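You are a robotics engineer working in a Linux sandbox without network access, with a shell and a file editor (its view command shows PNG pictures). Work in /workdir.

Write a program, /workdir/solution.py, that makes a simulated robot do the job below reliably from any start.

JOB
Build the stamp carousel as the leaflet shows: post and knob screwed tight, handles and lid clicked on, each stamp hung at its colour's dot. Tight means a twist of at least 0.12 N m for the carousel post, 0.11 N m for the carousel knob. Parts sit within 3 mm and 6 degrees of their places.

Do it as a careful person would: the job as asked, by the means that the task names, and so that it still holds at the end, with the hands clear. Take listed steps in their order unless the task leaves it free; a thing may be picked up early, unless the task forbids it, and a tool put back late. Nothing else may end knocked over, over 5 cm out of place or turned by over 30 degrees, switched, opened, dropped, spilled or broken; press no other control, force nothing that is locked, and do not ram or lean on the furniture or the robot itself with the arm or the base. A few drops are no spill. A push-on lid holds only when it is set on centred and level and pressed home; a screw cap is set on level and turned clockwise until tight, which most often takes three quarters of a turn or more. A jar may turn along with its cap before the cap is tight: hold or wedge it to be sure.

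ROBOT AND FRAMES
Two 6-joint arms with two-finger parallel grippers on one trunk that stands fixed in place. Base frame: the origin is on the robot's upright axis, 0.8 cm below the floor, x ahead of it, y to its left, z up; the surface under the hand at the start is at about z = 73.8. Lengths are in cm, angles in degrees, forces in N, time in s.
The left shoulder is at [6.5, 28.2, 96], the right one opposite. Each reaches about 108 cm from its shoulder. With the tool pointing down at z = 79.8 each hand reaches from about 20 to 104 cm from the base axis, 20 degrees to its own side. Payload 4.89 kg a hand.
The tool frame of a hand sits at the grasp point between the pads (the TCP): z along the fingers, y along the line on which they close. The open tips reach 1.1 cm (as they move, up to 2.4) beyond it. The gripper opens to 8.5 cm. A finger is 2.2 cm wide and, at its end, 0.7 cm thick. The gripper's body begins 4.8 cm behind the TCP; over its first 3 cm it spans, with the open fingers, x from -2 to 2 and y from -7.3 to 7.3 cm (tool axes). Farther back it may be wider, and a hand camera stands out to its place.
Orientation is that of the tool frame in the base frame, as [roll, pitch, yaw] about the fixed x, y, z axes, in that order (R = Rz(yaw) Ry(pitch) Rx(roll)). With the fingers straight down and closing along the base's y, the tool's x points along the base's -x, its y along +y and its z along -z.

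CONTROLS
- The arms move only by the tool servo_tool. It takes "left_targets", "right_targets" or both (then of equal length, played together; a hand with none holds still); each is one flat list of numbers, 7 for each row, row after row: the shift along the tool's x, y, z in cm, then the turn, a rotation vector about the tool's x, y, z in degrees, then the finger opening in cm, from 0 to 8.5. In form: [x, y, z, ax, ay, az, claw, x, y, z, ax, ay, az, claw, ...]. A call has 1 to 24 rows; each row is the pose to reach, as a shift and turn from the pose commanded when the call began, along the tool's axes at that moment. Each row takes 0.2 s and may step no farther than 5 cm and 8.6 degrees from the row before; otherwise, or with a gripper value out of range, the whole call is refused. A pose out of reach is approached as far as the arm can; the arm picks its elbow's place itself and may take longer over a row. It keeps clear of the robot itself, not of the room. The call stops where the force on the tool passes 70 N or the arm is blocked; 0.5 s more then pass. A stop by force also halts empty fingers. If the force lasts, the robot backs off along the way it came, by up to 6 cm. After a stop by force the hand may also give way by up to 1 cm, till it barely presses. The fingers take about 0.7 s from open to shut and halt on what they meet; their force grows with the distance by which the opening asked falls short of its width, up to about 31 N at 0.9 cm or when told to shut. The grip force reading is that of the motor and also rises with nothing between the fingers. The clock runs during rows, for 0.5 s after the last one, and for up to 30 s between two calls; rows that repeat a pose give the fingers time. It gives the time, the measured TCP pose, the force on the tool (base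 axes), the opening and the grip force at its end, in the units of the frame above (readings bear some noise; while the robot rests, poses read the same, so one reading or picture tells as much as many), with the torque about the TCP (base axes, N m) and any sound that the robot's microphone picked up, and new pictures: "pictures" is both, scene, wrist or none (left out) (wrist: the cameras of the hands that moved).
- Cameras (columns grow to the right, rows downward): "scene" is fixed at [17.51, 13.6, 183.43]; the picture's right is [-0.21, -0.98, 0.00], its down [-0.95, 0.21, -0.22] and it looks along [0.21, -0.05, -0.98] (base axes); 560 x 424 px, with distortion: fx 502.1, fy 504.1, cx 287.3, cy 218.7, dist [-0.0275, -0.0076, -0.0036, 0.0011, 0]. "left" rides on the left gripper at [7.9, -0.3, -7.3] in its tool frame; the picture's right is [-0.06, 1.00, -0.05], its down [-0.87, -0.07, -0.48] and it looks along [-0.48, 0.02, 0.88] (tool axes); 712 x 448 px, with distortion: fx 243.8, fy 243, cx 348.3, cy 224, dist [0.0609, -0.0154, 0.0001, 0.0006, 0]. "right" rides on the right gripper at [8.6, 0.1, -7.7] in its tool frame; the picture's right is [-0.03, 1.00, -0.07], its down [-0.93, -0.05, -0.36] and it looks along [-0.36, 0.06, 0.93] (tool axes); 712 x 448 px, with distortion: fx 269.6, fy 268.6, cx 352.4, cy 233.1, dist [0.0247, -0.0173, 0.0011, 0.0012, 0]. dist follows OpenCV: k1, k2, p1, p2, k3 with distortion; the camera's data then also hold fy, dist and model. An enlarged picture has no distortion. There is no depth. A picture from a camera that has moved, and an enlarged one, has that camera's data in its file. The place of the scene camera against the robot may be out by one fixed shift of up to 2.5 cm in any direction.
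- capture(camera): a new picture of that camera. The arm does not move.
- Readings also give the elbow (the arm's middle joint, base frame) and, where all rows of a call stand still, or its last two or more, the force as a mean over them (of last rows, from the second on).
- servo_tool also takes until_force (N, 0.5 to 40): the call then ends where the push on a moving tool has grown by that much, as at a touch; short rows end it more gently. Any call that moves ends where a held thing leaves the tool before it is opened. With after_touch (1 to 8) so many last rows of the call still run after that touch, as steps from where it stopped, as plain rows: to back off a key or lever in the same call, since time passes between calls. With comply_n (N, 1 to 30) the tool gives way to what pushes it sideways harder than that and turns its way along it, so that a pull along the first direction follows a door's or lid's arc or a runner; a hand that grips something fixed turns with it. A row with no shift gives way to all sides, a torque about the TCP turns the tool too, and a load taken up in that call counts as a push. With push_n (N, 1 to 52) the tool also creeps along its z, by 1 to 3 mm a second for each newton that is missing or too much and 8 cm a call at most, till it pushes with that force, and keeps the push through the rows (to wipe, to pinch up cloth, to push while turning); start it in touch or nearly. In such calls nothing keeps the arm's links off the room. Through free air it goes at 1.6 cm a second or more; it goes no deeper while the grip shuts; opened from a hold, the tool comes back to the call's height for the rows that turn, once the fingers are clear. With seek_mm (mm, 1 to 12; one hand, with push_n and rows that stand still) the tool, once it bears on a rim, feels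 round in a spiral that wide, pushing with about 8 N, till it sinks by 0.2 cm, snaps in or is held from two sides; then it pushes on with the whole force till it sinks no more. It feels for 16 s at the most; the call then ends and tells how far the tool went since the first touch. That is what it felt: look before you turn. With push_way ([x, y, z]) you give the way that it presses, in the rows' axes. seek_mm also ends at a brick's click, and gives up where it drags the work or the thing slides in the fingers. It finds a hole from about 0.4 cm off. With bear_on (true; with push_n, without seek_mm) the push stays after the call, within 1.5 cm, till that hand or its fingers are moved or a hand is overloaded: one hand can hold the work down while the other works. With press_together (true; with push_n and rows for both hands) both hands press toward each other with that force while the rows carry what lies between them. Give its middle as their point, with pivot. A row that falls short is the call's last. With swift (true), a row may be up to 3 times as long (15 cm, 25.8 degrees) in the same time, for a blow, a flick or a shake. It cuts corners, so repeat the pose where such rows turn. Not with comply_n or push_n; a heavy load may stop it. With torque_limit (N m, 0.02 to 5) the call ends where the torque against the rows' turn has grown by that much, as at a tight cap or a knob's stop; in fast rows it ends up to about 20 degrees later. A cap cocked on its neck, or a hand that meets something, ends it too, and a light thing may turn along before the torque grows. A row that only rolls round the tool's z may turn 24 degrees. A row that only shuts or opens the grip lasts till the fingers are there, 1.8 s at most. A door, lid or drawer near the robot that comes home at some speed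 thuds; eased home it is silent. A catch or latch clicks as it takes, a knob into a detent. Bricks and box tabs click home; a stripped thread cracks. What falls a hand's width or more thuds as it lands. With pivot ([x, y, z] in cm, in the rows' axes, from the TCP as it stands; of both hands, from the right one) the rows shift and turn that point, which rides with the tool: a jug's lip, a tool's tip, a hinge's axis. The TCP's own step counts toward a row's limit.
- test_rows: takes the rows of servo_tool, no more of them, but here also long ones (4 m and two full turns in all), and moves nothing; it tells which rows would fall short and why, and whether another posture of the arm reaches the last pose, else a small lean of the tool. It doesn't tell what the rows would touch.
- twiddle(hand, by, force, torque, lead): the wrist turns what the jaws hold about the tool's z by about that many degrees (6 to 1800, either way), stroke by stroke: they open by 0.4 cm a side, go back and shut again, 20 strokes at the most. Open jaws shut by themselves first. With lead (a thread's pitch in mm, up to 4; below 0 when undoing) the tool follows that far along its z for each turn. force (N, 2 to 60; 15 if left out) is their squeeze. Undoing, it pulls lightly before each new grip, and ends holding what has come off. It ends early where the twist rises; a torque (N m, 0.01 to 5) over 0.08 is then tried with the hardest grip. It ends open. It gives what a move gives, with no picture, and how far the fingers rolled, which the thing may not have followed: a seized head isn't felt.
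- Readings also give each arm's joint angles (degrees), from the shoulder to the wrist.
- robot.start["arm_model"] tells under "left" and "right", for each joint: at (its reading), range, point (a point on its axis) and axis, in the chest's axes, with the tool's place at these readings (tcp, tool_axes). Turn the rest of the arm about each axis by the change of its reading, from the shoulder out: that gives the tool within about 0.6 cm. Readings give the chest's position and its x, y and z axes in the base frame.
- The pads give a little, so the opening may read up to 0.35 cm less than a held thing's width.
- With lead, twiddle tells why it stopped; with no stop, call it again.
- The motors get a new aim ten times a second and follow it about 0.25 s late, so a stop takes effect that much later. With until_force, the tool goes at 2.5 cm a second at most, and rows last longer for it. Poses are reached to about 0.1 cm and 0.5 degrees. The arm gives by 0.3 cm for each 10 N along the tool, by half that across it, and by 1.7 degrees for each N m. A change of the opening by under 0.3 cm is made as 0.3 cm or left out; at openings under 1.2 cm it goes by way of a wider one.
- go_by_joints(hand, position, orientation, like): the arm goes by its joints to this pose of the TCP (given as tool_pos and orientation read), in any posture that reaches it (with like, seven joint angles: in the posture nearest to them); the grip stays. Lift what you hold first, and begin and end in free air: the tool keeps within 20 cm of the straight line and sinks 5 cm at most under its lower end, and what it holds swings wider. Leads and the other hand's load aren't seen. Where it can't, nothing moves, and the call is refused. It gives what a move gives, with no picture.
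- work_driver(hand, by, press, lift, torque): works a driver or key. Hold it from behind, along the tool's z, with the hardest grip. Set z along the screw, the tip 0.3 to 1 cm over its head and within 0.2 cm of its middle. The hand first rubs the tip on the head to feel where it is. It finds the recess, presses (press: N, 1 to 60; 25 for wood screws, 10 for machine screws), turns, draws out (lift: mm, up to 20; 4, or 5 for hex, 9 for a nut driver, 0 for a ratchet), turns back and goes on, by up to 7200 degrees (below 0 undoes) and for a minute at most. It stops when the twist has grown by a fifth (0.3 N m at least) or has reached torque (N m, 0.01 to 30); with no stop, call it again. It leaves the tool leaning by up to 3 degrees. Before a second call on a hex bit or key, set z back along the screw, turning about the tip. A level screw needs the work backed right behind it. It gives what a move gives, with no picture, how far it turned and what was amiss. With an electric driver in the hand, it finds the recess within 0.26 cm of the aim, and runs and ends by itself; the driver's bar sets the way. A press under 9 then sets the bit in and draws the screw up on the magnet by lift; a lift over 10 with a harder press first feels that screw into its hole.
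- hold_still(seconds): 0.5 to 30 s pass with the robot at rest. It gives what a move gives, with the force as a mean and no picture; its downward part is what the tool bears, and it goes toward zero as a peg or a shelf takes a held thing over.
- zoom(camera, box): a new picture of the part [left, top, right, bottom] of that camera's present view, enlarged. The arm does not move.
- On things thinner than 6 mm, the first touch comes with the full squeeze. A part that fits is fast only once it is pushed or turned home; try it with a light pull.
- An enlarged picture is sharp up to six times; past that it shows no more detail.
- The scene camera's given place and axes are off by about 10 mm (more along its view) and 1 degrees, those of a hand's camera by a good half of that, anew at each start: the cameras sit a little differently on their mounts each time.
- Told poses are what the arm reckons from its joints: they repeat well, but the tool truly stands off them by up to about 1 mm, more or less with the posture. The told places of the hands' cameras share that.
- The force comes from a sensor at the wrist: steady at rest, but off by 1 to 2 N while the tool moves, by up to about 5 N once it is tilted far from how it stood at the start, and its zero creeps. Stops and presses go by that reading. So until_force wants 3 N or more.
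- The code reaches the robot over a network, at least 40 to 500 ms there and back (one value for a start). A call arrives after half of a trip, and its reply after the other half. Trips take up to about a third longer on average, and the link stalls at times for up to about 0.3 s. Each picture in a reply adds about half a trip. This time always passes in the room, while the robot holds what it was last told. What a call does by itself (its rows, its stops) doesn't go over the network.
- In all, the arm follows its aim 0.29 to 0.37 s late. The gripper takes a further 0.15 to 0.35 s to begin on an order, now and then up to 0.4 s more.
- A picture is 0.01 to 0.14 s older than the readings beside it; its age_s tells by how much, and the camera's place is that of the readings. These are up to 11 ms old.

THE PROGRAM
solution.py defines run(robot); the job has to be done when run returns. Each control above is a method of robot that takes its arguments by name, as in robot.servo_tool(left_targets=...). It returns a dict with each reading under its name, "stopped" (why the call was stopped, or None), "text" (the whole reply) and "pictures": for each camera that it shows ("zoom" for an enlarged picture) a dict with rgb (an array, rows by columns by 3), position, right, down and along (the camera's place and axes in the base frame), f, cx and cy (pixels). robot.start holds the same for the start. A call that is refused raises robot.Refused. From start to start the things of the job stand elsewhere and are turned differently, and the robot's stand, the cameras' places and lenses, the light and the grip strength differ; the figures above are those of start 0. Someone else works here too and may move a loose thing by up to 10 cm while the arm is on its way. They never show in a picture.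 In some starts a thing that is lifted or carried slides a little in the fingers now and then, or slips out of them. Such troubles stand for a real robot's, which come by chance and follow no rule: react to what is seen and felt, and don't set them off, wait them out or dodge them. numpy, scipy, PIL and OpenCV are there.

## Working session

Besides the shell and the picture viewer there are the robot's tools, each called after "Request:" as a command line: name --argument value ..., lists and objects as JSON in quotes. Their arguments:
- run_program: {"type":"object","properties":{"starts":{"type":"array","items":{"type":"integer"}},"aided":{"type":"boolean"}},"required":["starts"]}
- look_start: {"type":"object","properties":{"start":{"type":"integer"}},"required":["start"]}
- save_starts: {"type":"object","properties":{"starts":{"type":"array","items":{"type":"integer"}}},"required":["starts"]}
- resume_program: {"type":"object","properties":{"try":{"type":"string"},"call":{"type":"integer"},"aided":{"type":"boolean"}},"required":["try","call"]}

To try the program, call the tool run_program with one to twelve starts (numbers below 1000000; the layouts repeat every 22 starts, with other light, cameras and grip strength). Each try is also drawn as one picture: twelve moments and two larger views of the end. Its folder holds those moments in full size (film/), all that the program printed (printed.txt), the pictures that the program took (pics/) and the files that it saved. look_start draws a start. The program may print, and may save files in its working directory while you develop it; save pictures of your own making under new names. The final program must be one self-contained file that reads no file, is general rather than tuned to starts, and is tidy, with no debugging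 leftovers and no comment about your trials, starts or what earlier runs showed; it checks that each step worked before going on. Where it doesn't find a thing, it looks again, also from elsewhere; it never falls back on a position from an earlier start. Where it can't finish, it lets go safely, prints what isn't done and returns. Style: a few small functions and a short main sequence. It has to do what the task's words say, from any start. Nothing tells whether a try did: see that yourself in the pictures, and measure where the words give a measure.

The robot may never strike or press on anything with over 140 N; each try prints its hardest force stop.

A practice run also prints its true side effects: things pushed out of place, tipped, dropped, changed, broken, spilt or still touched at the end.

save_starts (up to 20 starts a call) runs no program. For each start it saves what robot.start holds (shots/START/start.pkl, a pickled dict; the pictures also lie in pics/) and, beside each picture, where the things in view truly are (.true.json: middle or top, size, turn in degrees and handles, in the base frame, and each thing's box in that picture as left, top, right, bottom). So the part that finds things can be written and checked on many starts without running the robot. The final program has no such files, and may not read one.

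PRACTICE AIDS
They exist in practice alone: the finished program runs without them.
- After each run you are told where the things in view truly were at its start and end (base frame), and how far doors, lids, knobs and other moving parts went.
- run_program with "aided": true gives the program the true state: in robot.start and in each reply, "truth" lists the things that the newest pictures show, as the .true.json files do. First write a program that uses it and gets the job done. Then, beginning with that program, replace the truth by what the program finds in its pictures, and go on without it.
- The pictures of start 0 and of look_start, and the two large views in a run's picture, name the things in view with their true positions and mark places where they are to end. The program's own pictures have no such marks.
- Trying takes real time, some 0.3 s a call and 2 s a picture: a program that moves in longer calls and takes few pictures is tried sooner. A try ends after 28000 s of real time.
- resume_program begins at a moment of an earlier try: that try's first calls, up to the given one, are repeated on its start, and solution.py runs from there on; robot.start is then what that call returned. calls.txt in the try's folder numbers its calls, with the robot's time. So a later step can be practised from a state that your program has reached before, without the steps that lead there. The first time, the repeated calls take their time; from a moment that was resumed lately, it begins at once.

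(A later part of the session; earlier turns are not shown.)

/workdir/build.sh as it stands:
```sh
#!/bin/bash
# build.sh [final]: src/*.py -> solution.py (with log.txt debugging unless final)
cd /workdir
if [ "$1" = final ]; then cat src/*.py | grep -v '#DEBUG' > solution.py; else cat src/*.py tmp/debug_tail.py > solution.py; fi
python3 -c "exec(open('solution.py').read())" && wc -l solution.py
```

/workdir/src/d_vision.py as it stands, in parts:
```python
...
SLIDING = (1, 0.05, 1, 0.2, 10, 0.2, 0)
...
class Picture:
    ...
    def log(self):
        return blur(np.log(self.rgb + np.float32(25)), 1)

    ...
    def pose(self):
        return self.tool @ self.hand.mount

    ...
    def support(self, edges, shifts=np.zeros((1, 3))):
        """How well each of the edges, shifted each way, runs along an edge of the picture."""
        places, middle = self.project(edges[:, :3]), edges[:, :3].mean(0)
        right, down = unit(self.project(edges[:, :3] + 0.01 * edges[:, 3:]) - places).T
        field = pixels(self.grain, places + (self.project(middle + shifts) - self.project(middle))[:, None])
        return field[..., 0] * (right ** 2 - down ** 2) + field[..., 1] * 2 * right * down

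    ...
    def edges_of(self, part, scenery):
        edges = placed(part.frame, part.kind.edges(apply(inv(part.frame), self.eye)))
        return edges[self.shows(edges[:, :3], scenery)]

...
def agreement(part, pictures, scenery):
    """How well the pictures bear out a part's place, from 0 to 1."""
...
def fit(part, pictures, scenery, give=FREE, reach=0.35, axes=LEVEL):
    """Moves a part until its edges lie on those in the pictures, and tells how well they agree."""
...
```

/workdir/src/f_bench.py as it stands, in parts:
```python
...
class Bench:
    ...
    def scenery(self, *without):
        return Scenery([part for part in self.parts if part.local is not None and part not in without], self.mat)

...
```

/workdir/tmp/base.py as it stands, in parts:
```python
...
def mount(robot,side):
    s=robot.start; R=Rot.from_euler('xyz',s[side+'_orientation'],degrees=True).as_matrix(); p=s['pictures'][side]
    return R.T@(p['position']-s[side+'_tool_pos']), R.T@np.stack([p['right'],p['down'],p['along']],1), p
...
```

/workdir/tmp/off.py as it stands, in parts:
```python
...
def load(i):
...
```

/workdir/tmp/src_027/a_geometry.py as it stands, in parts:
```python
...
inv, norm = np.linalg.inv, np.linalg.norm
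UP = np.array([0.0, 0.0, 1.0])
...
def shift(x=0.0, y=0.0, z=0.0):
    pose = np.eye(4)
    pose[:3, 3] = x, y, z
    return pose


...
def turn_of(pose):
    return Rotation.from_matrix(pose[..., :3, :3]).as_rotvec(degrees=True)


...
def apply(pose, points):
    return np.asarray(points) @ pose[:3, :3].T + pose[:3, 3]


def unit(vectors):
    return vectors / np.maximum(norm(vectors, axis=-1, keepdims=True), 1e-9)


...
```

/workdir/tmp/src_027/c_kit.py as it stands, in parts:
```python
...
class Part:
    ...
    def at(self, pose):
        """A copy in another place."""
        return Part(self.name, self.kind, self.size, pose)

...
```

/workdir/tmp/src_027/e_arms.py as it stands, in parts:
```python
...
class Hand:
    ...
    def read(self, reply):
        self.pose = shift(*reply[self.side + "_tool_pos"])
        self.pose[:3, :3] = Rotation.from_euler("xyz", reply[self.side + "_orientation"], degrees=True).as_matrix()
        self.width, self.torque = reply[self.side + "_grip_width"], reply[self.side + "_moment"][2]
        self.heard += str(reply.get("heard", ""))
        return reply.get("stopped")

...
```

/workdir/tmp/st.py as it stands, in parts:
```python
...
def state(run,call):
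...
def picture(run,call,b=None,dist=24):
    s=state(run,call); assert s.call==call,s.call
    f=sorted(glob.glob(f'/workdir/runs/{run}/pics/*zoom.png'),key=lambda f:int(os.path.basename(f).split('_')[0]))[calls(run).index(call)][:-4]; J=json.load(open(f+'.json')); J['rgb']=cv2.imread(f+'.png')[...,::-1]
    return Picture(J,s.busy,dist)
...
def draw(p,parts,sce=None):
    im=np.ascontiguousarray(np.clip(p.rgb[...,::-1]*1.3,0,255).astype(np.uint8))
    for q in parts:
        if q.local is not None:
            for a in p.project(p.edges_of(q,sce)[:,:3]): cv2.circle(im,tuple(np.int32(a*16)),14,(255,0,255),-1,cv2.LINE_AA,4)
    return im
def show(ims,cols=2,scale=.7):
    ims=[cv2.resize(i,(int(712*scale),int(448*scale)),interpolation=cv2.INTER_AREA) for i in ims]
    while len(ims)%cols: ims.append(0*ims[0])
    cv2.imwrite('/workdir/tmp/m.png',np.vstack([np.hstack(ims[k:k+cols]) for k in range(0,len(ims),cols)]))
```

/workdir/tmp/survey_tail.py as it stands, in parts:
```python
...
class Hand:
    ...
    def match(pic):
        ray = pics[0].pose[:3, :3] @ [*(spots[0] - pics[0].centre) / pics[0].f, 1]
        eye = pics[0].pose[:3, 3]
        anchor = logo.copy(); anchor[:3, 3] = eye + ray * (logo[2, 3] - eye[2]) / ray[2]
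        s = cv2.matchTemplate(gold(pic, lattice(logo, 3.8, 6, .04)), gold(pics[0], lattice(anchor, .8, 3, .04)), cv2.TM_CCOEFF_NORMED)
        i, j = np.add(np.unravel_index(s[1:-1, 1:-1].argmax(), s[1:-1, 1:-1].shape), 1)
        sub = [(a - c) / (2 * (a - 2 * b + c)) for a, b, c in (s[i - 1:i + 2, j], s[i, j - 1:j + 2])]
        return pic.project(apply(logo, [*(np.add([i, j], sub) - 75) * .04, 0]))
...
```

```bash
cd /workdir && cat src/g_work.py
```

```text
# ---------------------------------------------------------------- moving a part

Move = namedtuple("Move", "part hand width gap grasp goal")
Load = namedtuple("Load", "part width origin")


def grasps_of(part):
    """The ways to take hold of a part as it lies: the grips, and the tool's poses on the part."""
    found = []
    for grip in part.kind.grips:
        leans = np.array([turn(y=angle) @ shift(z=1 - fingertip(grip.width * part.size)) for angle in range(0, 360, 15)])
        grasps = (shift(z=grip.height * part.size) @ np.array(grip.axes)[:, None] @ leans).reshape(-1, 4, 4)
        _, closing, pointing = (part.pose @ grasps)[:, 2, :3].T
        found += [(grip, grasp) for grasp in grasps[(np.abs(closing) < 0.6) & (pointing < -0.4)]]
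    return [grip for grip, _ in found], np.array([grasp for _, grasp in found])


def shallower(grasp, part, grip, scenery):
    """A grasp drawn back until the fingertips clear the sill, the floor and whatever the part stands on."""
    width = grip.width * part.size
    tips = np.array([(x, way * (opening / 2 + y), fingertip(opening)) for x, way, y, opening in
                     itertools.product((-1.1, 1.1), (-1, 1), (0, 0.8), (width, min(width + 1, OPEN)))])

    def drawn_back(grasp, up, depth):
        way = up @ grasp[:3, :3] * [1, 0, 1]
        return grasp @ shift(*way * max(depth + 0.18, 0) / max(way @ way, 0.1))

    grasp = drawn_back(grasp, UP, grip.sill * part.size - apply(grasp, tips)[:, 2].min())
    tips = apply(part.pose @ grasp, tips)
    return drawn_back(grasp, part.pose[2, :3], (np.maximum(scenery.floor(tips), part.skin[:, 2].min()) - tips[:, 2]).max())


def hold_cost(hand, part, grip, grasp, gap, scenery, way=()):
    """How poor a hold is for being shallow or cramped; infinite if it cannot be had."""
    width = grip.width * part.size
    x, _, z = apply(inv(grasp), grip.height * part.size * UP)
    bite, balls = min(1.1 - abs(x), fingertip(width) - z), hand.gripper_balls(min(width + gap, OPEN))
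    if bite < 0 or np.any(part.kind.tree.query(apply(grasp, balls[:, :3]) / part.size)[0] < balls[:, 3] + 0.05):
        return np.inf
    tool = part.pose @ grasp
    poses = [tool @ shift(z=-back) for back in (0, 2, 4.5)] + [shift(*offset) @ tool for offset in way]
    room = scenery.clearance(hand.balls(poses, balls)).min()
    return 2 * max(0.6 - bite, 0) + 6 * max(0.5 - room, 0) if room > 0.08 else np.inf


def plan(bench, part, goals, way=(0.6 * UP,), slant=60):
    """The best way for one hand to take a part to one of the goals, or None."""
    scenery, (grips, grasps) = bench.scenery(part), grasps_of(part)
    if not grips or not goals:
        return None
    starts, ends = part.pose @ grasps, np.array([goal.pose for goal in goals]) @ grasps[:, None]
    legs = np.array([ends, shift(*way[0] + 1.5 * UP) @ ends])
    costs = np.array([hand.strain(starts)[:, None] + hand.strain(legs).reshape(legs.shape[:3]).mean(0)
                      + 0.4 * (hand is not bench.busy) for hand in bench.hands])
    slants = tilt_of(ends @ DOWN)
    costs += np.where(slants < slant + 1, (slants / slant) ** 2, np.inf)
    costs += norm((ends - starts[:, None])[..., :3, 0], axis=-1) / 10
    costs += np.array([[part.kind.grips.index(grip) + bench.random.uniform(0, 0.1)] for grip in grips])
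    for cost, hand in zip(costs, bench.hands):
        failures = sum(stride(starts, pose, 1)[:, None] < 5 for pose in hand.tried)
        cost += np.where(failures > 2, np.inf, failures ** 2)

    @cache
    def picking(h, g, gap):
        grasp = shallower(grasps[g], part, grips[g], scenery)
        return grasp, hold_cost(bench.hands[h], part, grips[g], grasp, gap, scenery)

    for gap in (1.1, 0.55):
        least, best, trials = np.inf, None, 0
        for h, g, k in zip(*np.unravel_index(np.argsort(costs, None), costs.shape)):
            if costs[h, g, k] >= least or trials > (40 if best else 1200):
                break
            grasp, cost = picking(h, g, gap)
            if costs[h, g, k] + cost < least:
                grasp, trials = shallower(grasp, goals[k], grips[g], scenery), trials + 1
                cost += costs[h, g, k] + hold_cost(bench.hands[h], goals[k], grips[g], grasp, gap, scenery, way)
                if cost < least:
                    least, best = cost, Move(part, bench.hands[h], grips[g].width * part.size, gap, grasp, goals[k])
        if best:
            debug("plan", part.name, best.hand.side, least, trials, best.width, gap, best.hand.posture([part.pose @ best.grasp, best.goal.pose @ best.grasp]).round().tolist())  #DEBUG
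            return best
    return None


def free_places(bench, part, attitude):
    """Goals for a part in an attitude, at the roomiest spots of the mat that both hands reach with ease."""
    scenery, spots = bench.scenery(part), lattice(bench.mat.pose, 14, 38, 2).reshape(-1, 3)
    room = np.minimum(scenery.distance(spots, 12), scenery.inside_mat(spots) + 3) - part.kind.radius
    room = np.minimum(room, norm(spots - bench.base.place(STUD)[:3, 3], axis=1) - 11)
    merit = np.minimum(room, 6) - 100 * (room < 3.5) - norm(spots[:, :2] - [55, 0], axis=1) / 6
    goals = []
    while len(goals) < 48 and merit.max() > -50:
        spot = spots[merit.argmax()]
        goals += [part.at(resting(part, spot, turn(z=yaw) @ attitude)) for yaw in range(0, 360, 30)]
        merit[norm(spots - spot, axis=1) < 7] = -100
    return goals


def staging(bench, part):
    """A move that puts a part down in the open, as nearly upright as can be done in one go."""
    tilt = tilt_of(part.pose)
    for rest in sorted(part.kind.rests, key=tilt_of):
        if tilt_of(rest) < tilt + 30:
            attitudes = part.alike(rest) if tilt_of(rest) > 1 else [rest]
            goals = [goal for attitude in attitudes[::1 if part.kind.period else 3] for goal in free_places(bench, part, attitude)]
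            if move := plan(bench, part, goals):
                return move
    return None


def confirm(bench, hand, part):
    """Makes sure, if it can be seen from where the hand is, that a part is still in its place; gives its exact pose."""
    seen, scenery = part.at(part.pose), bench.scenery(part)
    picture = hand.photo(part.centre, 2 * part.kind.radius + 3)
    if len(picture.edges_of(part, scenery)) < 0.4 * len(part.kind.edges(apply(inv(part.frame), picture.eye))):
        debug("confirm", part.name, "hidden")  #DEBUG
        return part.pose
    score = fit(seen, [picture], scenery, FLAT)
    debug("confirm", part.name, score, (seen.centre - part.centre) @ hand.pose[:3, :3], seen.off(part.pose)[2])  #DEBUG
    aside, _, angle = seen.off(part.pose)
    if score < 0.6 * part.kind.convincing or aside > 0.3 or angle > 8:
        raise Trouble(f"the {part.name} has moved")
    return seen.pose


def in_hand(bench, hand, depths=(0,)):
    """Where the camera sees the held part, which may have sunk by about any of the depths, in the tool frame."""
    part = hand.load.part
    picture, scenery = hand.photo(part.centre, 2 * part.kind.radius + 2), bench.scenery(part)
    down = -unit(UP - hand.pose[2, 1] * hand.pose[:3, 1])
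    guesses = [part.at(shift(*depth * down) @ part.pose) for depth in depths]
    score, seen = likeliest((fit(guess, [picture], scenery, SLIDING, axes=hand.pose), guess) for guess in guesses)
    debug("in hand", part.name, score, (seen.centre - part.centre) @ hand.pose[:3, :3], turn_of(inv(hand.pose) @ seen.pose @ inv(part.local))[1], truth(part))  #DEBUG
    if score < 0.1:
        raise Trouble(f"the {part.name} does not lie in the fingers as it should")
    return inv(hand.pose) @ seen.pose


def note_slide(bench, hand, before):
    """Looks whether the held part has slid in the fingers, and if so corrects its place in them."""
    part, slide = hand.load.part, in_hand(bench, hand, (0, 0.4, 0.8)) @ inv(before)
    skin = part.at(before).skin
    shown = norm(np.cross(apply(slide, skin) - skin, unit(skin - hand.mount[:3, 3])), axis=1).max()
    debug("slide", shown, (slide @ part.local - part.local)[:3] @ [*part.kind.centre, 1], turn_of(slide))  #DEBUG
    if shown > 0.11:
        part.local = slide @ part.local


def pick(bench, move):
    """Takes hold of a part; gives its pose in the fingers as the camera sees it."""
    hand, part = move.hand, move.part
    hand.claw = min(move.width + move.gap, OPEN)
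    hand.tried.append(part.pose @ move.grasp)
    bench.travel(hand, part.pose @ move.grasp @ shift(z=-4.5 - 3 * (part.kind is POST)))
    part.pose = confirm(bench, hand, part)
    hand.approach(part.pose @ move.grasp)
    part.pose = confirm(bench, hand, part)
    hand.grip(0)
    debug("grip", hand.width, move.width)  #DEBUG
    if abs(hand.width - move.width) > 0.35:
        raise Trouble(f"the fingers did not close on the {part.name} as they should")
    hand.load = Load(part.fix_on(hand), hand.width, hand.pose)
    part.local = shift(*(part.local - inv(move.grasp))[:3] @ [*part.kind.centre, 1] * [1, 0, 1]) @ inv(move.grasp)
    return in_hand(bench, hand)


def carry(bench, move, way):
    """Picks a part up and brings it along the way, offsets from its goal, to where it is to be lowered."""
    hand, part = move.hand, move.part
    at_first = pick(bench, move)
    if part.off(move.goal.pose)[0] < 1.5 and move.goal.host:
        way = way[-1:]
    else:
        hand.trail = [shift(z=1) @ hand.trail[0], shift(z=1) @ hand.pose]
        hand.back_out()
        bench.travel(hand, shift(*way[0] + 1.5 * UP) @ move.goal.pose @ inv(part.local))
    note_slide(bench, hand, at_first)
    if host := move.goal.host:
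        pose = confirm(bench, hand, host)
        host.pose = pose if host.kind in BLOCKS.values() else host.pose
    for offset in way:
        hand.approach(shift(*offset) @ move.goal.pose @ inv(part.local))


def let_go(hand, gap=1.1):
    if hand.load:
        hand.load.part.fix_on(None)
    hand.load = None
    hand.grip(hand.width + gap)
    hand.trail = [hand.pose @ shift(z=-7.5)]
    hand.back_out()


def set_aside(bench, move):
    carry(bench, move, [0.6 * UP])
    move.hand.feel(shift(z=-1) @ move.hand.pose, 3.0)
    let_go(move.hand)


def recover(bench):
    """After trouble: takes the hand out of where it is, and puts back what it still holds."""
    hand = bench.busy
    hand.call("hold_still", seconds=1)
    load = hand.load
    if load and hand.width < 0.5:
        hand.load, centre = None, load.part.fix_on(None).centre
        load.part.pose = resting(load.part, np.append(centre[:2], bench.mat.pose[2, 3]), load.part.pose)
    elif load:
        hand.load = load._replace(width=hand.width)
        hand.back_out()
        bench.travel(hand, shift(z=4) @ load.origin)
        hand.feel(shift(z=-0.3) @ load.origin)
        let_go(hand)
    elif hand.claw == 0:
        hand.grip(hand.width + 1.1)
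    hand.back_out()


# ---------------------------------------------------------------- the job

Seat = namedtuple("Seat", "host pose way proud slant", defaults=[0.0, 30])
Seat.__doc__ = """A part's nominal pose on its host, the way in as offsets in the host's frame, how far the part
stands proud until it is screwed or pressed home, and how far the tool may slant while setting it on."""


def is_seated(part, seat, proud=0.0):
    aside, up, angle = part.off(seat.host.place(seat.pose))
    debug("seated?", part.name, aside, up, angle)  #DEBUG
    return aside < 0.22 and -0.25 < up < proud + 0.25 and angle < 4.5


def way_in(seat):
    return np.array(seat.way) @ seat.host.frame[:3, :3].T


def plan_seating(bench, part, seat):
    pose = seat.host.place(seat.pose)
    goals = [part.at(alike).fix_on(seat.host) for alike in part.alike(pose)]
    if part.off(pose)[0] < 1.5:
        goals = [min(goals, key=lambda goal: norm(goal.pose - part.pose))]
    return plan(bench, part, goals, way_in(seat), seat.slant)


def insert(bench, move, seat, force):
    """Carries a part to its seat, feels it in, presses it with a force if one is given, and lets go."""
    hand, part = move.hand, move.part
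    carry(bench, move, way_in(seat))
    for width in (2, 4, None):
        if not hand.feel(shift(z=-part.off(move.goal.pose)[1] - 0.7) @ hand.pose):
            raise Trouble(f"the {part.name} misses its place")
        debug("touch", part.name, (part.centre - move.goal.centre) @ hand.pose[:3, :3], part.off(move.goal.pose))  #DEBUG
        if part.off(move.goal.pose)[1] < seat.proud + 0.22:
            break
        if not width:
            raise Trouble(f"the {part.name} does not go into its place")
        hand.push(6, seek_mm=width)
    if force and not bench.clicked():
        hand.push(force)
    let_go(hand, move.gap)


def set_on(bench, part, seat, force=0):
    """Brings a part to its seat, putting it down on the way for a new hold if need be; False if it was there."""
    for _ in range(5):
        bench.locate(part.fix_on(None))
        if is_seated(part, seat, seat.proud):
            return False
        if move := plan_seating(bench, part, seat):
            if move.hand is not bench.busy:
                bench.locate(part, move.hand)
                move = plan_seating(bench, part, seat) or move
            bench.locate(seat.host, move.hand, (seat.host.centre + seat.host.place(shift(*seat.pose[:2, 3]))[:3, 3]) / 2)
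            insert(bench, move, seat, force)
            return True
        if not (move := staging(bench, part)):
            break
        set_aside(bench, move)
    bench.left.tried, bench.right.tried = [], []
    raise Trouble(f"there is no way to take hold of the {part.name}")


def inspect(bench, part, host):
    """Finds a part and its host in the same pictures; from then on it counts as belonging to the host."""
    pictures, seen = bench.look(part, min(2 * part.kind.radius + 7, 19)), host.at(host.pose)
    if not bench.find(part.fix_on(None), pictures):
        raise Trouble(f"the {part.name} is not in its place")
    if fit(seen, pictures, bench.scenery(host), FLAT) > host.kind.convincing:
        host.pose = seen.pose
    part.fix_on(host)


def check(bench, part, seat):
    inspect(bench, part, seat.host)
    if not is_seated(part, seat):
        raise Trouble(f"the {part.fix_on(None).name} does not sit as it should")


def from_above(bench, point, claw, rise):
    """Brings the better placed hand, pointing straight down, so far above a point; gives it and its pose there."""
    scenery = bench.scenery()

    def cost(hand, pose):
        balls = hand.gripper_balls(claw)
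        room = scenery.clearance(hand.balls([pose], balls[balls[:, 3] >= 1]))
        return hand.strain(pose)[0] + 2 * (hand is not bench.busy) - 3 * room[0]

    poses = [shift(*point) @ yaw @ DOWN for yaw in ALL_ROUND]
    hand, pose = min(itertools.product(bench.hands, poses), key=lambda option: cost(*option))
    hand.claw = claw
    bench.travel(hand, shift(z=rise) @ pose)
    return hand, pose


def reach_round(bench, part):
    """Puts the open fingers round a part from above; gives the hand."""
    grip = part.kind.grips[0]
    width = grip.width * part.size
    middle = part.pose[:3, 3] + (max(grip.height - 1.1, grip.sill + 0.3) * part.size + fingertip(width)) * UP
    hand, pose = from_above(bench, middle, width + 1.1, 7.5)
    hand.approach(pose)
    return hand


def twist(hand, angle, torque):
    """Grips what is between the fingers, turns it slowly clockwise and lets go; gives the torque that was met."""
    hand.grip(0)
    at_rest, steps = hand.torque, np.linspace(0, angle, 24)
    stopped = hand.servo([hand.pose @ turn(z=step) for step in steps], torque_limit=torque)
    met = torque if stopped else abs(hand.torque - at_rest)
    debug("twist", angle, at_rest, hand.torque, hand.width)  #DEBUG
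    let_go(hand)
    return met


def screw_tight(bench, part, lead, tight):
    """Turns a part down on its thread, and makes sure that it stands a good deal more than the torque for tight."""
    hand = reach_round(bench, part)
    for _ in range(3):
        if hand.call("twiddle", hand=hand.side, by=1100, force=20, torque=1.3 * tight, lead=lead):
            break
    if twist(hand, 23, 1.55 * tight) < 1.15 * tight:
        raise Trouble(f"the {part.name} did not come tight")


def press_home(bench, part):
    """Presses on the top of a part with the shut fingers, harder and harder until it clicks."""
    hand, pose = from_above(bench, np.append(part.centre[:2], part.skin[:, 2].max() + fingertip(0)), 0, 2)
    confirm(bench, hand, part)
    hand.feel(shift(z=-0.5) @ pose)
    for force in (14, 22, 32, 42, 52):
        if not bench.clicked():
            hand.push(force)
    hand.back_out()


def put_on(bench, name, host, *seating):
    part, seat = bench[name], Seat(bench[host], *seating)
    if set_on(bench, part, seat):
        check(bench, part, seat)
    part.fix_on(seat.host)


def screw_on(bench, name, host, *seating, lead, tight):
    part, seat = bench[name], Seat(bench[host], *seating)
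    set_on(bench, part, seat)
    screw_tight(bench, part, lead, tight)
    check(bench, part, seat)


def click_on(bench, part, seat):
    if not bench.clicked():
        set_on(bench, part, seat, force=13)
    if not bench.clicked():
        press_home(bench, part)


def make_room(bench):
    """Moves away the loose parts that would be hard to get at once the disc hangs over them."""
    def too_near(part):
        return part.local is not None and norm((part.centre - bench.base.place(STUD)[:3, 3])[:2]) < 11

    for part in [part for part in bench.parts if part.kind.grips and part.kind not in (POST, BEARING, DISC)]:
        if too_near(part):
            bench.locate(part)
            if too_near(part) and (move := staging(bench, part)):
                set_aside(bench, move)


def square_disc(bench):
    """Turns the disc until its red dot points to the pad's frame, as in the leaflet."""
    disc = bench["disc"]
    for _ in range(4):
        inspect(bench, disc, bench.base)
        angle = turn_of(inv(bench.base.place(ON_BEARING)) @ disc.pose)[2]
        debug("disc yaw", angle)  #DEBUG
        if abs(angle) < 3:
            return
        twist(reach_round(bench, disc), angle, 0.07)
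        disc.pose = disc.pose @ turn(z=-angle)


def stand_level(bench, block):
    """Sees that a block stands level and firm, with room about it for its handle to be pressed on."""
    for _ in range(4):
        bench.locate(block)
        scenery = bench.scenery(block, *[handle for handle in [bench["handle"]] if stands_on(handle, block)])
        edge, room = scenery.inside_mat(block.centre), scenery.distance(block.centre + np.outer([2, 5, 8], UP), 4).min()
        if tilt_of(block.pose) < 3 and (edge > 1.5 or edge < -2.4) and room > 2.5:
            return
        if not (move := staging(bench, block)):
            break
        set_aside(bench, move)
    raise Trouble(f"the {block.name} block cannot be stood level")


def stands_on(handle, block):
    return handle.local is not None and norm(handle.off(block.place(ON_BLOCK))[:2]) < 1


def next_handle(bench, seat):
    """Puts first among the handles one that can be taken, if possible straight to the seat."""
    handles = [part for part in bench.parts if part.kind is HANDLE and part.local is not None]
    handles.sort(key=lambda handle: handle.off(seat.host.pose)[0] + tilt_of(handle.pose) / 6)
    tests = (lambda handle: is_seated(handle, seat, seat.proud) or plan_seating(bench, handle, seat),
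             lambda handle: staging(bench, handle))
    chosen = next((handle for test in tests for handle in handles if test(handle)), bench["handle"])
    chosen.pose, bench["handle"].pose = bench["handle"].pose, chosen.pose


def make_stamp(bench, block):
    handle, seat = bench["handle"], Seat(block, ON_BLOCK, [1.3 * UP], 0.17, 50)
    if not bench.clicked():
        stand_level(bench, block)
        next_handle(bench, seat)
    click_on(bench, handle, seat)
    if not bench.clicked():
        check(bench, handle, seat)
    bench.parts.remove(handle)
    block.kind = STAMPS[block.name]


def hang_stamp(bench, colour):
    stamp = bench[colour]
    if stamp.kind is BLOCKS[colour]:
        make_stamp(bench, stamp)
    try:
        put_on(bench, colour, "disc", DOTS[colour] @ IN_SLOT, apply(DOTS[colour], [(4.5, 0, 0.6), (0, 0, 0.6)]))
    except Lost:
        if stamp.local is None:
            stamp.kind = BLOCKS[colour]
            bench.start_afresh()
            bench.parts.append(Part("handle", HANDLE, stamp.size))
        raise


def close_lid(bench):
    lid, seat = bench["lid"], Seat(bench["pad"], shift(z=1.22), [1.2 * UP], 0.2)
    click_on(bench, lid, seat)
    check(bench, lid, seat)


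def persist(bench, step, tries=8):
    """Does a step, trying again after trouble; tells whether it got done."""
    bench.start_afresh()
    for _ in range(tries):
        try:
            step(bench)
            return True
        except MISHAPS as trouble:
            print("Trouble:", trouble)
            debug("TROUBLE", trouble, "" if isinstance(trouble, Trouble) else _tb.format_exc())  #DEBUG
        for _ in range(3):
            with suppress(*MISHAPS):
                recover(bench)
                break
    return False


ORDER = "green", "red", "blue", "orange", "purple", "yellow"
STEPS = {
    "finding the parts": Bench.get_ready,
    "making room": make_room,
    "post": lambda bench: screw_on(bench, "post", "base", STUD, [2 * UP], 0.5, 45, lead=1.2, tight=0.12),
    "bearing": lambda bench: put_on(bench, "bearing", "base", STUD @ shift(z=6.35), [5.3 * UP]),
    "disc": lambda bench: put_on(bench, "disc", "base", ON_BEARING, [4.4 * UP]),
    "collar": lambda bench: put_on(bench, "collar", "disc", shift(z=1.83), [2.6 * UP]),
    "knob": lambda bench: screw_on(bench, "knob", "disc", shift(z=2.85), [1.7 * UP], 0.55, lead=1.0, tight=0.11),
    "turning the disc": square_disc,
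    **{f"{colour} stamp": partial(hang_stamp, colour=colour) for colour in ORDER},
    "ink pad": lambda bench: put_on(bench, "pad", "base", FRAME, [UP]),
    "lid": close_lid,
    "last look at the disc": square_disc,
    **{f"last look at the {colour} stamp": partial(hang_stamp, colour=colour) for colour in ORDER},
}


def run(robot):
    bench, undone = Bench(robot), list(STEPS)
    while undone and persist(bench, STEPS[undone[0]]):
        debug("DONE", undone[0])  #DEBUG
        undone.pop(0)
    if bench.parts:
        persist(bench, Bench.park)
    print("Not done: " + ", ".join(undone) if undone else "The carousel is built.")
```

```bash
cd /workdir && ./build.sh && cat tmp/lg.sh tmp/tr.sh tmp/debug_tail.py && tmp/lg.sh 027_start2 200 330 | cut -c1-220 | head -70
```

```text
1678 solution.py
#!/bin/bash
# lg.sh run from to : log lines between call numbers
awk -v a=$2 -v b=$3 '$1>=a && $1<=b' /workdir/runs/$1/log.txt | grep -v -e ' survey' -e ' approach' | cut -c1-${4:-150} | sed 's/0\.00/0/g; s/-0\]/0]/g; s/-0 /0 /g; s/ [0-9]*s / /'
#!/bin/bash
# tr.sh run [n lines before] [pattern] : context of each trouble
grep -v ' survey' /workdir/runs/$1/log.txt | grep -B${2:-3} "TROUBLE.*$3" | cut -c1-${4:-140} | sed 's/0\.00/0/g; s/-0\]/0]/g; s/-0 /0 /g; s/ [0-9]*s / /; s/; the commanded.*//'

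import time as _time, traceback as _tb
_S = dict(call=0, t=0, truth={}, t0=_time.time(), pics=0)
def _fmt(a):
    if isinstance(a, (float, np.floating)): return '%.2f' % a
    if isinstance(a, (np.ndarray, tuple)): return '[' + ' '.join(_fmt(x) for x in a) + ']'
    return str(a).replace('.0,', ',')
def debug(*a):
    with open('log.txt', 'a') as f: f.write('%d %ds ' % (_S['call'], _S['t']) + ' '.join(_fmt(x) for x in a) + '\n')
def truth(part):
    T = [t for t in _S['truth'] if part.name in t['name'].split()]
    if not T: return ''
    c = apply(part.frame, [0, 0, 1.17]) if part.name in DOTS else part.centre
    t = min(T, key=lambda t: norm(c - t['centre']))
    return 'ERR' + _fmt(c - t['centre']) + ' t%d' % t['tilt']
import pickle as _pk
_init = Bench.__init__
def _i(self, robot): _init(self, robot); _S['bench'] = self
Bench.__init__ = _i
_states = {}
def _dump():
    b = _S['bench']; f32 = lambda a: None if a is None else np.float32(a)
    _states[_S['call']] = dict(mat=(b.mat.size, b.mat.local), busy=b.busy.side, truth=[(t['name'], t['centre'], t.get('tilt'), t.get('turn', t.get('yaw'))) for t in _S['truth']],
        hands=[(h.mount, h.told_mount, h.mat_hue, h.pose, h.width, h.claw) for h in b.hands],
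        parts=[(p.name, p.kind in STAMPS.values(), p.size, None if p.local is None else f32(p.pose), getattr(p.host, 'name', None), (p.kind.solids[0].half, p.kind.solids[0].at) if p.name == 'unseen' else None) for p in b.parts])
_run = run
def run(robot):
    def wrap(name):
        f = getattr(robot, name)
        def g(**k):
            _S['call'] += 1; r = f(**k); _S['t'] = r.get('time', _S['t']); _S['pics'] += name == 'zoom'
            if r.get('truth'): _S['truth'] = r['truth']
            if r.get('heard') or (r.get('stopped') and 'as was asked' not in r['stopped']): debug('!!', r.get('heard'), str(r.get('stopped'))[:110], k.get('push_n', ''), [v for q, v in r.items() if 'went since' in q or 'rolled' in q])
            if name == 'zoom': _dump()
            return r
        setattr(robot, name, g)
    for n in ('servo_tool', 'zoom', 'twiddle', 'hold_still'): wrap(n)
    _S['truth'] = robot.start.get('truth', [])
    try: _run(robot)
    except Exception: debug(_tb.format_exc()); raise
    finally:
        _dump(); _states['start'] = {k: v for k, v in robot.start.items() if k != 'truth'}; _pk.dump(_states, open('states.pkl', 'wb'))
        debug('END real %d s cpu %d s pics %d' % (_time.time() - _S['t0'], _time.process_time(), _S['pics']))
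200 touch disc [-0.08 -0.01 -0.04] [0.07 0.06 0.23]
206 find disc 0.58 [86.77 23.68 82.72] 0.08 moved [0.06 0.05 0.33] ERR[0.07 -0.12 0.02] t0
206 seated? disc 0.05 0.01 0.12
206 DONE disc
210 find collar 0.81 [88.46 35.49 73.64] 0.02 moved [0.01 -0.05 2.89] ERR[0.06 -0.11 0.04] t0
210 seated? collar 11.94 -10.45 0
210 plan collar left 1.53 41 2.26 1.10 [[5, 72, 76, -0, 0, -69.0], [-4, 72, 86, -0, -0, -46.0]]
214 find disc 0.54 [86.75 23.69 82.76] 0.06 moved [0.02 -0.05 0.06] ERR[0.05 -0.11 0.06] t0
217 confirm collar 0.75 [0.03 -0.04 0] 0
219 confirm collar 0.51 [0.01 0.01 0] 0
220 grip 2.23 2.26
221 in hand collar 0.25 [-0.12 -0.03 0.09] -2.72 ERR[0.02 0.04 0.01] t0
225 in hand collar 0.24 [0.22 -0.02 -0.20] -29.67 ERR[-0.02 -0.07 0.06] t0
225 slide 0.47 [0.36 0 -0.23] [0 -26.94 -0.02]
226 confirm disc 0.62 [0.03 -0.04 0] 0.06
229 TROUBLE the left arm fell short 
240 find collar 0.78 [88.41 35.45 73.62] 0.47 moved [0.43 0.26 26.75] ERR[0.01 -0.05 0.02] t0
240 seated? collar 11.88 -10.51 0
240 plan collar left 1.78 41 2.26 1.10 [[5, 72, 76, -0, -0, -103.0], [-3, 72, 86, -0, -0, -16.0]]
244 find disc 0.56 [86.71 23.70 82.77] 0.13 moved [0.04 -0.01 0.14] ERR[0.01 -0.10 0.07] t0
246 confirm collar 0.70 [0.01 -0.01 0] 0
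250 confirm collar 0.65 [0 -0.02 0] 0
251 grip 2.23 2.26
252 in hand collar 0.41 [-0.07 -0.03 0.06] -2.62 ERR[0.02 -0.02 -0.01] t0
257 in hand collar 0.24 [0.24 -0.03 -0.22] -30.61 ERR[0.07 -0.02 0.01] t0
257 slide 0.47 [0.33 -0.01 -0.24] [0 -27.99 -0.01]
258 confirm disc 0.63 [0 0.01 0] 0.08
261 TROUBLE the left arm fell short 
273 find collar 0.79 [88.33 35.42 73.64] 0.17 moved [0.37 0.23 28.26] ERR[0.03 -0.08 0.04] t0
273 seated? collar 11.84 -10.50 0
273 plan collar left 1.98 41 2.26 1.10 [[5, 71, 76, -0, -0, -131.0], [-3, 72, 86, -0, 0, -16.0]]
277 find disc 0.59 [86.73 23.70 82.74] 0.30 moved [0.02 0.03 0.30] ERR[0.03 -0.10 0.04] t0
279 confirm collar 0.70 [0.04 -0.02 0] 0
281 confirm collar 0.61 [-0.01 -0.04 0] 0
282 grip 2.23 2.26
283 in hand collar 0.38 [-0.06 -0.02 0.06] -2.46 ERR[-0.01 -0.02 -0.01] t0
288 in hand collar 0.25 [0.21 -0.03 -0.16] -31.55 ERR[0.02 -0.04 -0.01] t0
288 slide 0.48 [0.29 -0.01 -0.19] [0.01 -29.09 0]
289 confirm disc 0.61 [0 0 0] 0.06
292 TROUBLE the left arm fell short 
304 find collar 0.77 [88.36 35.43 73.61] 0.71 moved [0.30 0.24 29.49] ERR[0.06 -0.07 0.01] t0
304 seated? collar 11.85 -10.50 0
304 plan collar left 2.65 41 2.26 1.10 [[8, 66, 76, -11, -10, -43.0], [-2, 65, 86, -14, -5, -17.0]]
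308 find disc 0.59 [86.72 23.71 82.75] 0.15 moved [0.01 -0.01 0.15] ERR[0.02 -0.09 0.05] t0
311 confirm collar 0.71 [0 0 0] 0
315 confirm collar 0.51 [-0.01 0 0] 0
316 grip 2.15 2.26
317 in hand collar 0.29 [-0.01 -0.03 0] -2.11 ERR[0.11 -0.06 0] t0
321 in hand collar 0.15 [0.07 -0.03 -0.12] 0.48 ERR[0.01 -0.05 -0.04] t1
321 slide 0.06 [0.07 0 -0.12] [0 2.59 0]
322 confirm disc 0.57 [0.02 -0.03 0] 0.07
324 touch collar [0.01 0.01 0.01] [0.01 -0.01 0.22]
330 find collar 0.66 [86.65 23.71 84.17] 0.65 moved [0.07 -0.05 0.45] ERR[0.05 -0.09 0.07] t0
330 seated? collar 0.08 0.04 0
330 DONE collar
```

```bash
cd /workdir && ls runs/027_start2 | head; sed -n 222,232p runs/027_start2/calls.txt | cut -c1-400; python3 - <<'E'
import pickle
s=pickle.load(open('shots/0/start.pkl','rb')) if __import__('os').path.exists('shots/0/start.pkl') else None
import numpy as np
np.set_printoptions(precision=1,suppress=True)
for side in ('left','right'):
    m=s['arm_model'][side]
    print(side,{k:np.array(v).tolist() for k,v in m.items()})
E
```

```text
calls.txt
film
film.png
log.txt
pics
printed.txt
solution.py
states.pkl
222 665.1 s servo_tool
223 667.5 s servo_tool
224 671.8 s servo_tool
225 672.0 s zoom
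226 672.2 s zoom
227 676.1 s servo_tool
228 677.3 s servo_tool
229 678.5 s servo_tool
230 680.1 s hold_still
231 681.5 s servo_tool
232 683.5 s servo_tool
left {'at': [-1.92, 25.74, 0.0, 79.9, 105.61, 90.0, -1.93], 'range': [[-170.0, 170.0], [-95.0, 112.0], [0.0, 0.0], [2.0, 164.0], [-66.0, 273.0], [-170.0, 170.0], [-175.0, 175.0]], 'point': [[6.0, 42.0, 0.0], [6.46, 28.21, 0.0], [6.46, 28.21, 0.0], [24.47, 41.92, 38.28], [62.2, 43.18, 27.72], [62.62, 30.49, 27.72], [72.61, 30.83, 17.72]], 'axis': [[0.0, 0.0, -1.0], [-0.0335, 0.9994, 0.0], [0.0, 0.0, 0.0], [-0.0335, 0.9994, 0.0], [0.0335, -0.9994, 0.0], [0.9994, 0.0335, -0.0003], [0.0003, 0.0, 1.0]], 'slides': [False, False, False, False, False, False, False], 'tcp': [72.61, 30.83, 3.51], 'tool_axes': [[-1.0, 0.0002, 0.0003], [0.0002, 1.0, 0.0], [-0.0003, 0.0, -1.0]]}
right {'at': [9.46, 0.34, 0.0, 98.23, 98.48, 90.02, 9.42], 'range': [[-170.0, 170.0], [-95.0, 112.0], [0.0, 0.0], [2.0, 164.0], [-66.0, 273.0], [-170.0, 170.0], [-175.0, 175.0]], 'point': [[6.0, -42.0, 0.0], [3.73, -28.39, 0.0], [3.73, -28.39, 0.0], [6.14, -41.27, 42.5], [44.37, -34.89, 36.66], [42.28, -22.37, 36.66], [52.13, -20.73, 26.64]], 'axis': [[0.0, 0.0, 1.0], [-0.1644, 0.9864, 0.0], [0.0, 0.0, 0.0], [-0.1644, 0.9864, 0.0], [0.1644, -0.9864, 0.0], [-0.9864, -0.1644, 0.0016], [-0.0015, -0.0006, -1.0]], 'slides': [False, False, False, False, False, False, False], 'tcp': [52.11, -20.74, 12.44], 'tool_axes': [[-1.0, -0.0008, 0.0015], [-0.0008, 1.0, -0.0006], [-0.0015, -0.0006, -1.0]]}
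```

```bash
cd /workdir && cat tmp/st.py
```

```text
"""offline replay: b=state(run,call); p=picture(run,call,b); show(list of (picture,parts))"""
import pickle,sys,glob,time,types,json,os
exec(''.join(open(f).read() for f in sorted(glob.glob('/workdir/src/*.py'))))
np.set_printoptions(suppress=True,linewidth=200,precision=2)
def _fmt(a):
    if isinstance(a,(float,np.floating)): return '%.2f'%a
    return str(a).replace('.0,',',')
VERBOSE=[1]
def debug(*a):
    if VERBOSE[0]: print(' '.join(map(_fmt,a)))
def truth(p): return ''
@cache
def states(run): return pickle.load(open(f'/workdir/runs/{run}/states.pkl','rb'))
def calls(run): return [k for k in states(run) if k!='start']
def state(run,call):
    call=max(k for k in calls(run) if k<=call); S=states(run)[call]
    b=Bench(types.SimpleNamespace(start=states(run)['start'])); b.mat.size,b.mat.local=S['mat']; b.call=call; b.truth=S['truth']
    for h,v in zip(b.hands,S['hands']): h.mount,h.told_mount,h.mat_hue,h.pose,h.width,h.claw=v
    b.busy=getattr(b,S['busy']); K=dict(KIT,base=BASE,leaflet=STAND)
    for name,stamp,size,pose,host,box in S['parts']:
        kind=Kind([Box(2*box[0][0],2*box[0][1],-box[0][2],box[0][2],at=box[1])]) if box else STAMPS[name] if stamp else K[name]
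        if pose is not None: pose=shift(*pose[:3,3])@turn(*turn_of(np.float64(pose)))
        b.parts.append(Part(name,kind,size,pose))
    b.base=b['base']
    for p,q in zip(b.parts,S['parts']):
        if q[4]: p.fix_on(b[q[4]])
    return b
def picture(run,call,b=None,dist=24):
    s=state(run,call); assert s.call==call,s.call
    f=sorted(glob.glob(f'/workdir/runs/{run}/pics/*zoom.png'),key=lambda f:int(os.path.basename(f).split('_')[0]))[calls(run).index(call)][:-4]; J=json.load(open(f+'.json')); J['rgb']=cv2.imread(f+'.png')[...,::-1]
    return Picture(J,s.busy,dist)
def before(run,call,n=2): return [picture(run,k) for k in [k for k in calls(run) if k<=call][-n:]]
def draw(p,parts,sce=None):
    im=np.ascontiguousarray(np.clip(p.rgb[...,::-1]*1.3,0,255).astype(np.uint8))
    for q in parts:
        if q.local is not None:
            for a in p.project(p.edges_of(q,sce)[:,:3]): cv2.circle(im,tuple(np.int32(a*16)),14,(255,0,255),-1,cv2.LINE_AA,4)
    return im
def show(ims,cols=2,scale=.7):
    ims=[cv2.resize(i,(int(712*scale),int(448*scale)),interpolation=cv2.INTER_AREA) for i in ims]
    while len(ims)%cols: ims.append(0*ims[0])
    cv2.imwrite('/workdir/tmp/m.png',np.vstack([np.hstack(ims[k:k+cols]) for k in range(0,len(ims),cols)]))
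```

```bash
cd /workdir && cat > tmp/q.py <<'E'
exec(open('tmp/st.py').read())
run='027_start2'
ims=[]
for c in (221,225):
    b=state(run,c); p=picture(run,c,dist=13); part=b['collar']; sce=b.scenery(part); hand=b.busy
    down = -unit(UP - hand.pose[2, 1] * hand.pose[:3, 1])
    ims.append(draw(p,[part],sce))
    best=None
    for d in (0,.4,.8):
        g=part.at(shift(*d*down)@part.pose); s=fit(g,[p],sce,SLIDING,axes=hand.pose); print(c,d,round(s,2),(g.centre-part.centre)@hand.pose[:3,:3],turn_of(inv(hand.pose)@g.pose@inv(part.pose)@hand.pose))
        if d==.4: best=g
    print('agree',agreement(part,[p],sce))
    ims.append(draw(p,[best],sce))
show(ims,2,.8)
E
python3 tmp/q.py
```

```text
221 0 0.26 [-0.1  -0.03  0.12] [ 0.  -2.7  0. ]
221 0.4 0.26 [-0.1  -0.03  0.13] [ 0.   -2.77 -0.  ]
221 0.8 0.03 [ 0.27 -0.02  0.5 ] [-0.    0.92 -0.  ]
agree 0.24901475133439432
225 0 0.2 [-0.04 -0.03 -0.02] [-0.    0.38  0.  ]
225 0.4 0.24 [ 0.2  -0.03 -0.19] [  0.   -29.71  -0.02]
225 0.8 0.19 [ 0.02 -0.03  0.73] [-0.   -1.93  0.  ]
agree 0.16613340773371835
```

View /workdir/tmp/m.png

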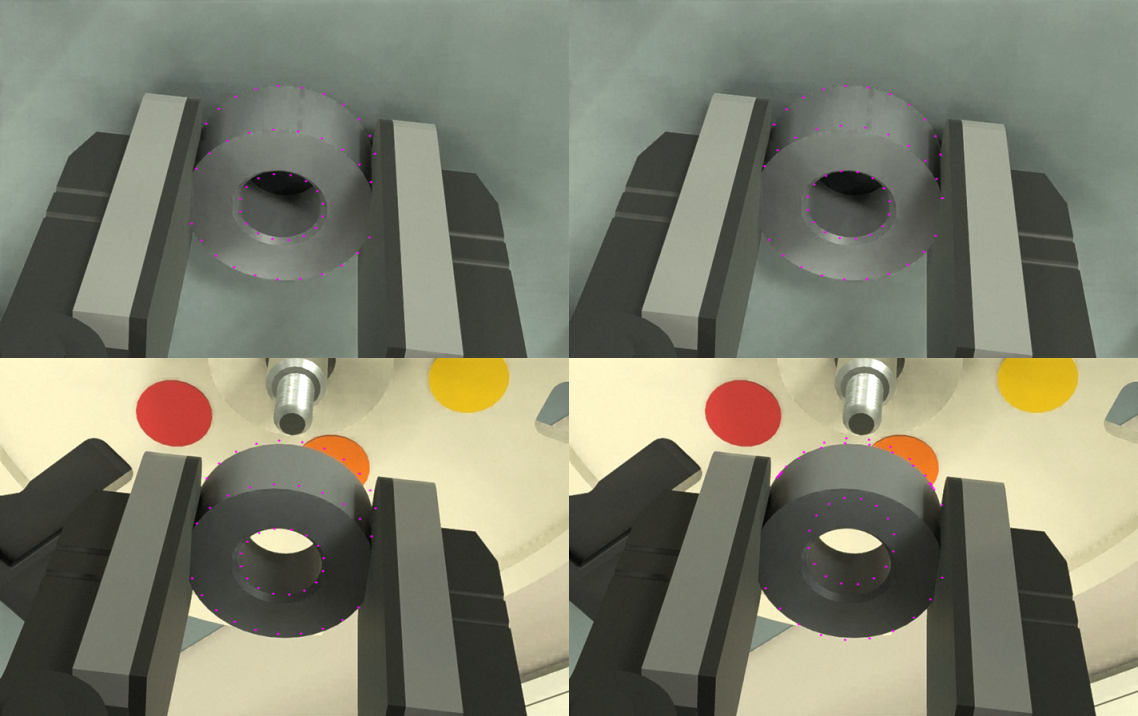

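```bash
cd /workdir && cat tmp/par.sh; nproc; cat > tmp/ih.py <<'E'
exec(open('tmp/st.py').read())
import re
run='027_start'+sys.argv[1]
L=open(f'runs/{run}/log.txt').read().split('\n')
out=[]
prev=None
for i,l in enumerate(L):
    m=re.match(r'(\d+) \d+s in hand (\w+) ',l)
    if not m: continue
    c,name=int(m[1]),m[2]
    if ' grip ' in L[i-1]: prev=c; continue
    rec=dict(run=run,call=c,name=name,line=l,prev=prev)
    for key,cc in (('a',prev),('b',c)):
        b=state(run,cc); part=b[name]; hand=b.busy
        z=apply(inv(hand.pose@hand.mount),part.centre)[2]
        p=picture(run,cc,dist=max(z,5)); sce=b.scenery(part)
        down = -unit(UP - hand.pose[2, 1] * hand.pose[:3, 1])
        R=[]
        for d in ((0,) if key=='a' else (0,.4,.8)):
            g=part.at(shift(*d*down)@part.pose); s=fit(g,[p],sce,SLIDING,axes=hand.pose)
            e=p.edges_of(g,sce)
            R.append(dict(s=s,sup=p.support(e).mean() if len(e) else 0,n=len(e),local=inv(hand.pose)@g.pose))
        if key=='b':
            g=part.at(hand.pose@rec['a'][0]['local']); e=p.edges_of(g,sce); rec['stay']=p.support(e).mean()
            skin=part.at(rec['a'][0]['local']).skin
            for r in R:
                slide=r['local']@inv(rec['a'][0]['local'])
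                r['shown']=norm(np.cross(apply(slide, skin) - skin, unit(skin - hand.mount[:3, 3])), axis=1).max(); r['rot']=turn_of(slide)[1]
        rec[key]=R
    out.append(rec)
pickle.dump(out,open(f'tmp/ih{sys.argv[1]}.pkl','wb'))
E
for s in 23 2 6 8 10 11 13 15 16; do OMP_NUM_THREADS=1 python3 tmp/ih.py $s & done; wait; ls tmp/ih*.pkl
```

```text
#!/bin/bash
# par.sh script args... : splits args over 2 processes
s=$1; shift; a=(); b=(); k=0; for x in "$@"; do if ((k++%2)); then b+=($x); else a+=($x); fi; done
export OMP_NUM_THREADS=1 OPENBLAS_NUM_THREADS=1
python3 $s ${a[@]} > /workdir/tmp/o1.txt 2>&1 & python3 $s ${b[@]} > /workdir/tmp/o2.txt 2>&1; wait; cat /workdir/tmp/o1.txt /workdir/tmp/o2.txt
2
tmp/ih10.pkl
tmp/ih11.pkl
tmp/ih13.pkl
tmp/ih15.pkl
tmp/ih16.pkl
tmp/ih2.pkl
tmp/ih23.pkl
tmp/ih6.pkl
tmp/ih8.pkl
```

```bash
cd /workdir && python3 - <<'E'
import pickle,glob,numpy as np,re
R=[r for f in glob.glob('tmp/ih*.pkl') for r in pickle.load(open(f,'rb'))]
print(len(R))
quiet=[]
for r in R:
    a=r['a'][0]; b=r['b']; k=0
    for j in (1,2):
        if b[j]['s']>1.1*b[0]['s'] and b[j]['s']>b[k]['s']: k=j
    if b[k]['shown']>0.11 or r['stay']<0.6*a['sup']:
        print(r['run'][9:],r['call'],r['name'],'a %.2f/%.2f stay %.2f'%(a['s'],a['sup'],r['stay']),'|',' | '.join(('*' if j==k else '')+'%.2f/%.2f m%.2f r%d'%(x['s'],x['sup'],x['shown'],x['rot']) for j,x in enumerate(b)),re.sub(r'.*ERR','',r['line']) if 'ERR' in r['line'] else '')
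    else: quiet.append(r['stay']/a['sup'])
print(np.quantile(quiet,[0,.02,.05,.1,.25,.5]).round(2))
E
```

```text
219
6 107 collar a 0.43/0.75 stay 0.42 | *0.26/0.41 m0.04 r-2 | 0.23/0.35 m0.48 r-27 | 0.16/0.25 m0.53 r0 [-0.07 -0.04 0.01] t1
6 341 green a 0.59/0.65 stay 0.52 | *0.58/0.61 m0.16 r-5 | 0.58/0.61 m0.16 r-5 | 0.58/0.61 m0.16 r-5 [-0.04 -0.03 0.05] t1
6 369 handle a 0.45/0.52 stay 0.38 | *0.44/0.61 m0.22 r-3 | 0.19/0.31 m0.63 r5 | 0.09/0.12 m1.10 r-11 [0.00 0.03 0.01] t4
6 804 pad a 0.59/0.76 stay 0.22 | 0.27/0.34 m0.52 r-10 | 0.33/0.45 m0.58 r4 | *0.51/0.72 m0.63 r0 [0.02 0.09 0.71] t0
23 216 collar a 0.34/0.56 stay 0.27 | *0.20/0.37 m0.11 r-2 | 0.20/0.37 m0.11 r-2 | 0.14/0.20 m0.67 r-6 [0.02 -0.02 -0.07] t0
23 312 handle a 0.41/0.45 stay 0.32 | *0.41/0.52 m0.18 r3 | 0.35/0.45 m0.12 r-2 | 0.06/0.08 m0.91 r4 [0.26 0.04 -0.04] t4
23 719 purple a 0.41/0.45 stay 0.35 | *0.37/0.41 m0.12 r0 | 0.37/0.41 m0.12 r0 | 0.18/0.19 m0.83 r-3 [0.04 0.02 -0.06] t1
16 212 collar a 0.29/0.56 stay 0.32 | 0.17/0.34 m0.06 r-2 | *0.20/0.37 m0.47 r-27 | 0.09/0.15 m0.53 r0 [0.05 0.02 -0.04] t0
16 247 collar a 0.37/0.56 stay 0.28 | *0.26/0.41 m0.12 r-3 | 0.20/0.30 m0.45 r-28 | 0.15/0.22 m0.48 r0 [0.06 0.06 0.02] t1
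16 629 purple a 0.36/0.53 stay 0.47 | 0.34/0.42 m0.06 r0 | 0.34/0.42 m0.06 r0 | *0.41/0.50 m0.33 r-1 [0.10 -0.08 0.02] t1
2 225 collar a 0.25/0.35 stay 0.41 | 0.20/0.50 m0.09 r3 | *0.24/0.46 m0.43 r-27 | 0.19/0.34 m0.51 r0 [-0.02 -0.07 0.06] t0
2 257 collar a 0.41/0.52 stay 0.49 | 0.21/0.49 m0.04 r2 | *0.24/0.47 m0.47 r-27 | 0.16/0.27 m0.56 r0 [0.07 -0.02 0.01] t0
2 288 collar a 0.38/0.52 stay 0.38 | 0.22/0.48 m0.07 r1 | *0.25/0.48 m0.46 r-29 | 0.13/0.24 m0.52 r0 [0.02 -0.04 -0.01] t0
2 349 knob a 0.49/0.73 stay 0.20 | 0.24/0.39 m0.25 r-1 | 0.41/0.66 m0.34 r0 | *0.42/0.66 m0.34 r0 [0.02 -0.05 0.36] t0
2 653 handle a 0.58/0.65 stay 0.03 | 0.05/0.06 m0.43 r-8 | 0.01/0.01 m0.34 r-7 | *0.10/0.11 m0.50 r0 [0.56 -0.31 0.73] t53
11 309 collar a 0.42/0.64 stay 0.38 | *0.35/0.53 m0.10 r-2 | 0.35/0.53 m0.10 r-2 | 0.16/0.23 m0.64 r0 [-0.05 0.05 -0.02] t1
11 741 purple a 0.55/0.71 stay 0.56 | *0.50/0.67 m0.13 r-1 | 0.50/0.67 m0.13 r-1 | 0.27/0.33 m0.77 r-5 [-0.14 0.03 -0.01] t1
11 773 yellow a 0.42/0.62 stay 0.63 | *0.51/0.66 m0.13 r4 | 0.51/0.66 m0.13 r4 | 0.51/0.66 m0.13 r4 [-0.12 -0.06 -0.02] t0
11 895 pad a 0.35/0.67 stay 0.55 | *0.45/0.70 m0.24 r3 | 0.18/0.34 m0.30 r-4 | 0.34/0.48 m0.90 r5 [-0.06 -0.04 0.15] t1
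13 727 handle a 0.39/0.49 stay 0.30 | *0.32/0.55 m0.11 r0 | 0.32/0.55 m0.11 r0 | 0.08/0.13 m0.78 r-1 [0.07 -0.03 -0.05] t0
8 419 red a 0.49/0.64 stay 0.53 | *0.44/0.58 m0.11 r0 | 0.44/0.58 m0.11 r0 | 0.19/0.25 m0.71 r0 [0.11 0.04 0.08] t0
15 788 lid a 0.70/0.85 stay 0.20 | *0.72/0.87 m0.27 r0 | 0.72/0.87 m0.27 r0 | 0.72/0.87 m0.27 r0 
10 398 red a 0.17/0.32 stay 0.41 | *0.17/0.34 m0.31 r-9 | 0.17/0.34 m0.31 r-9 | 0.17/0.34 m0.31 r-9 [-0.03 0.11 0.84] t171
[0.66 0.73 0.77 0.8  0.87 0.93]
```

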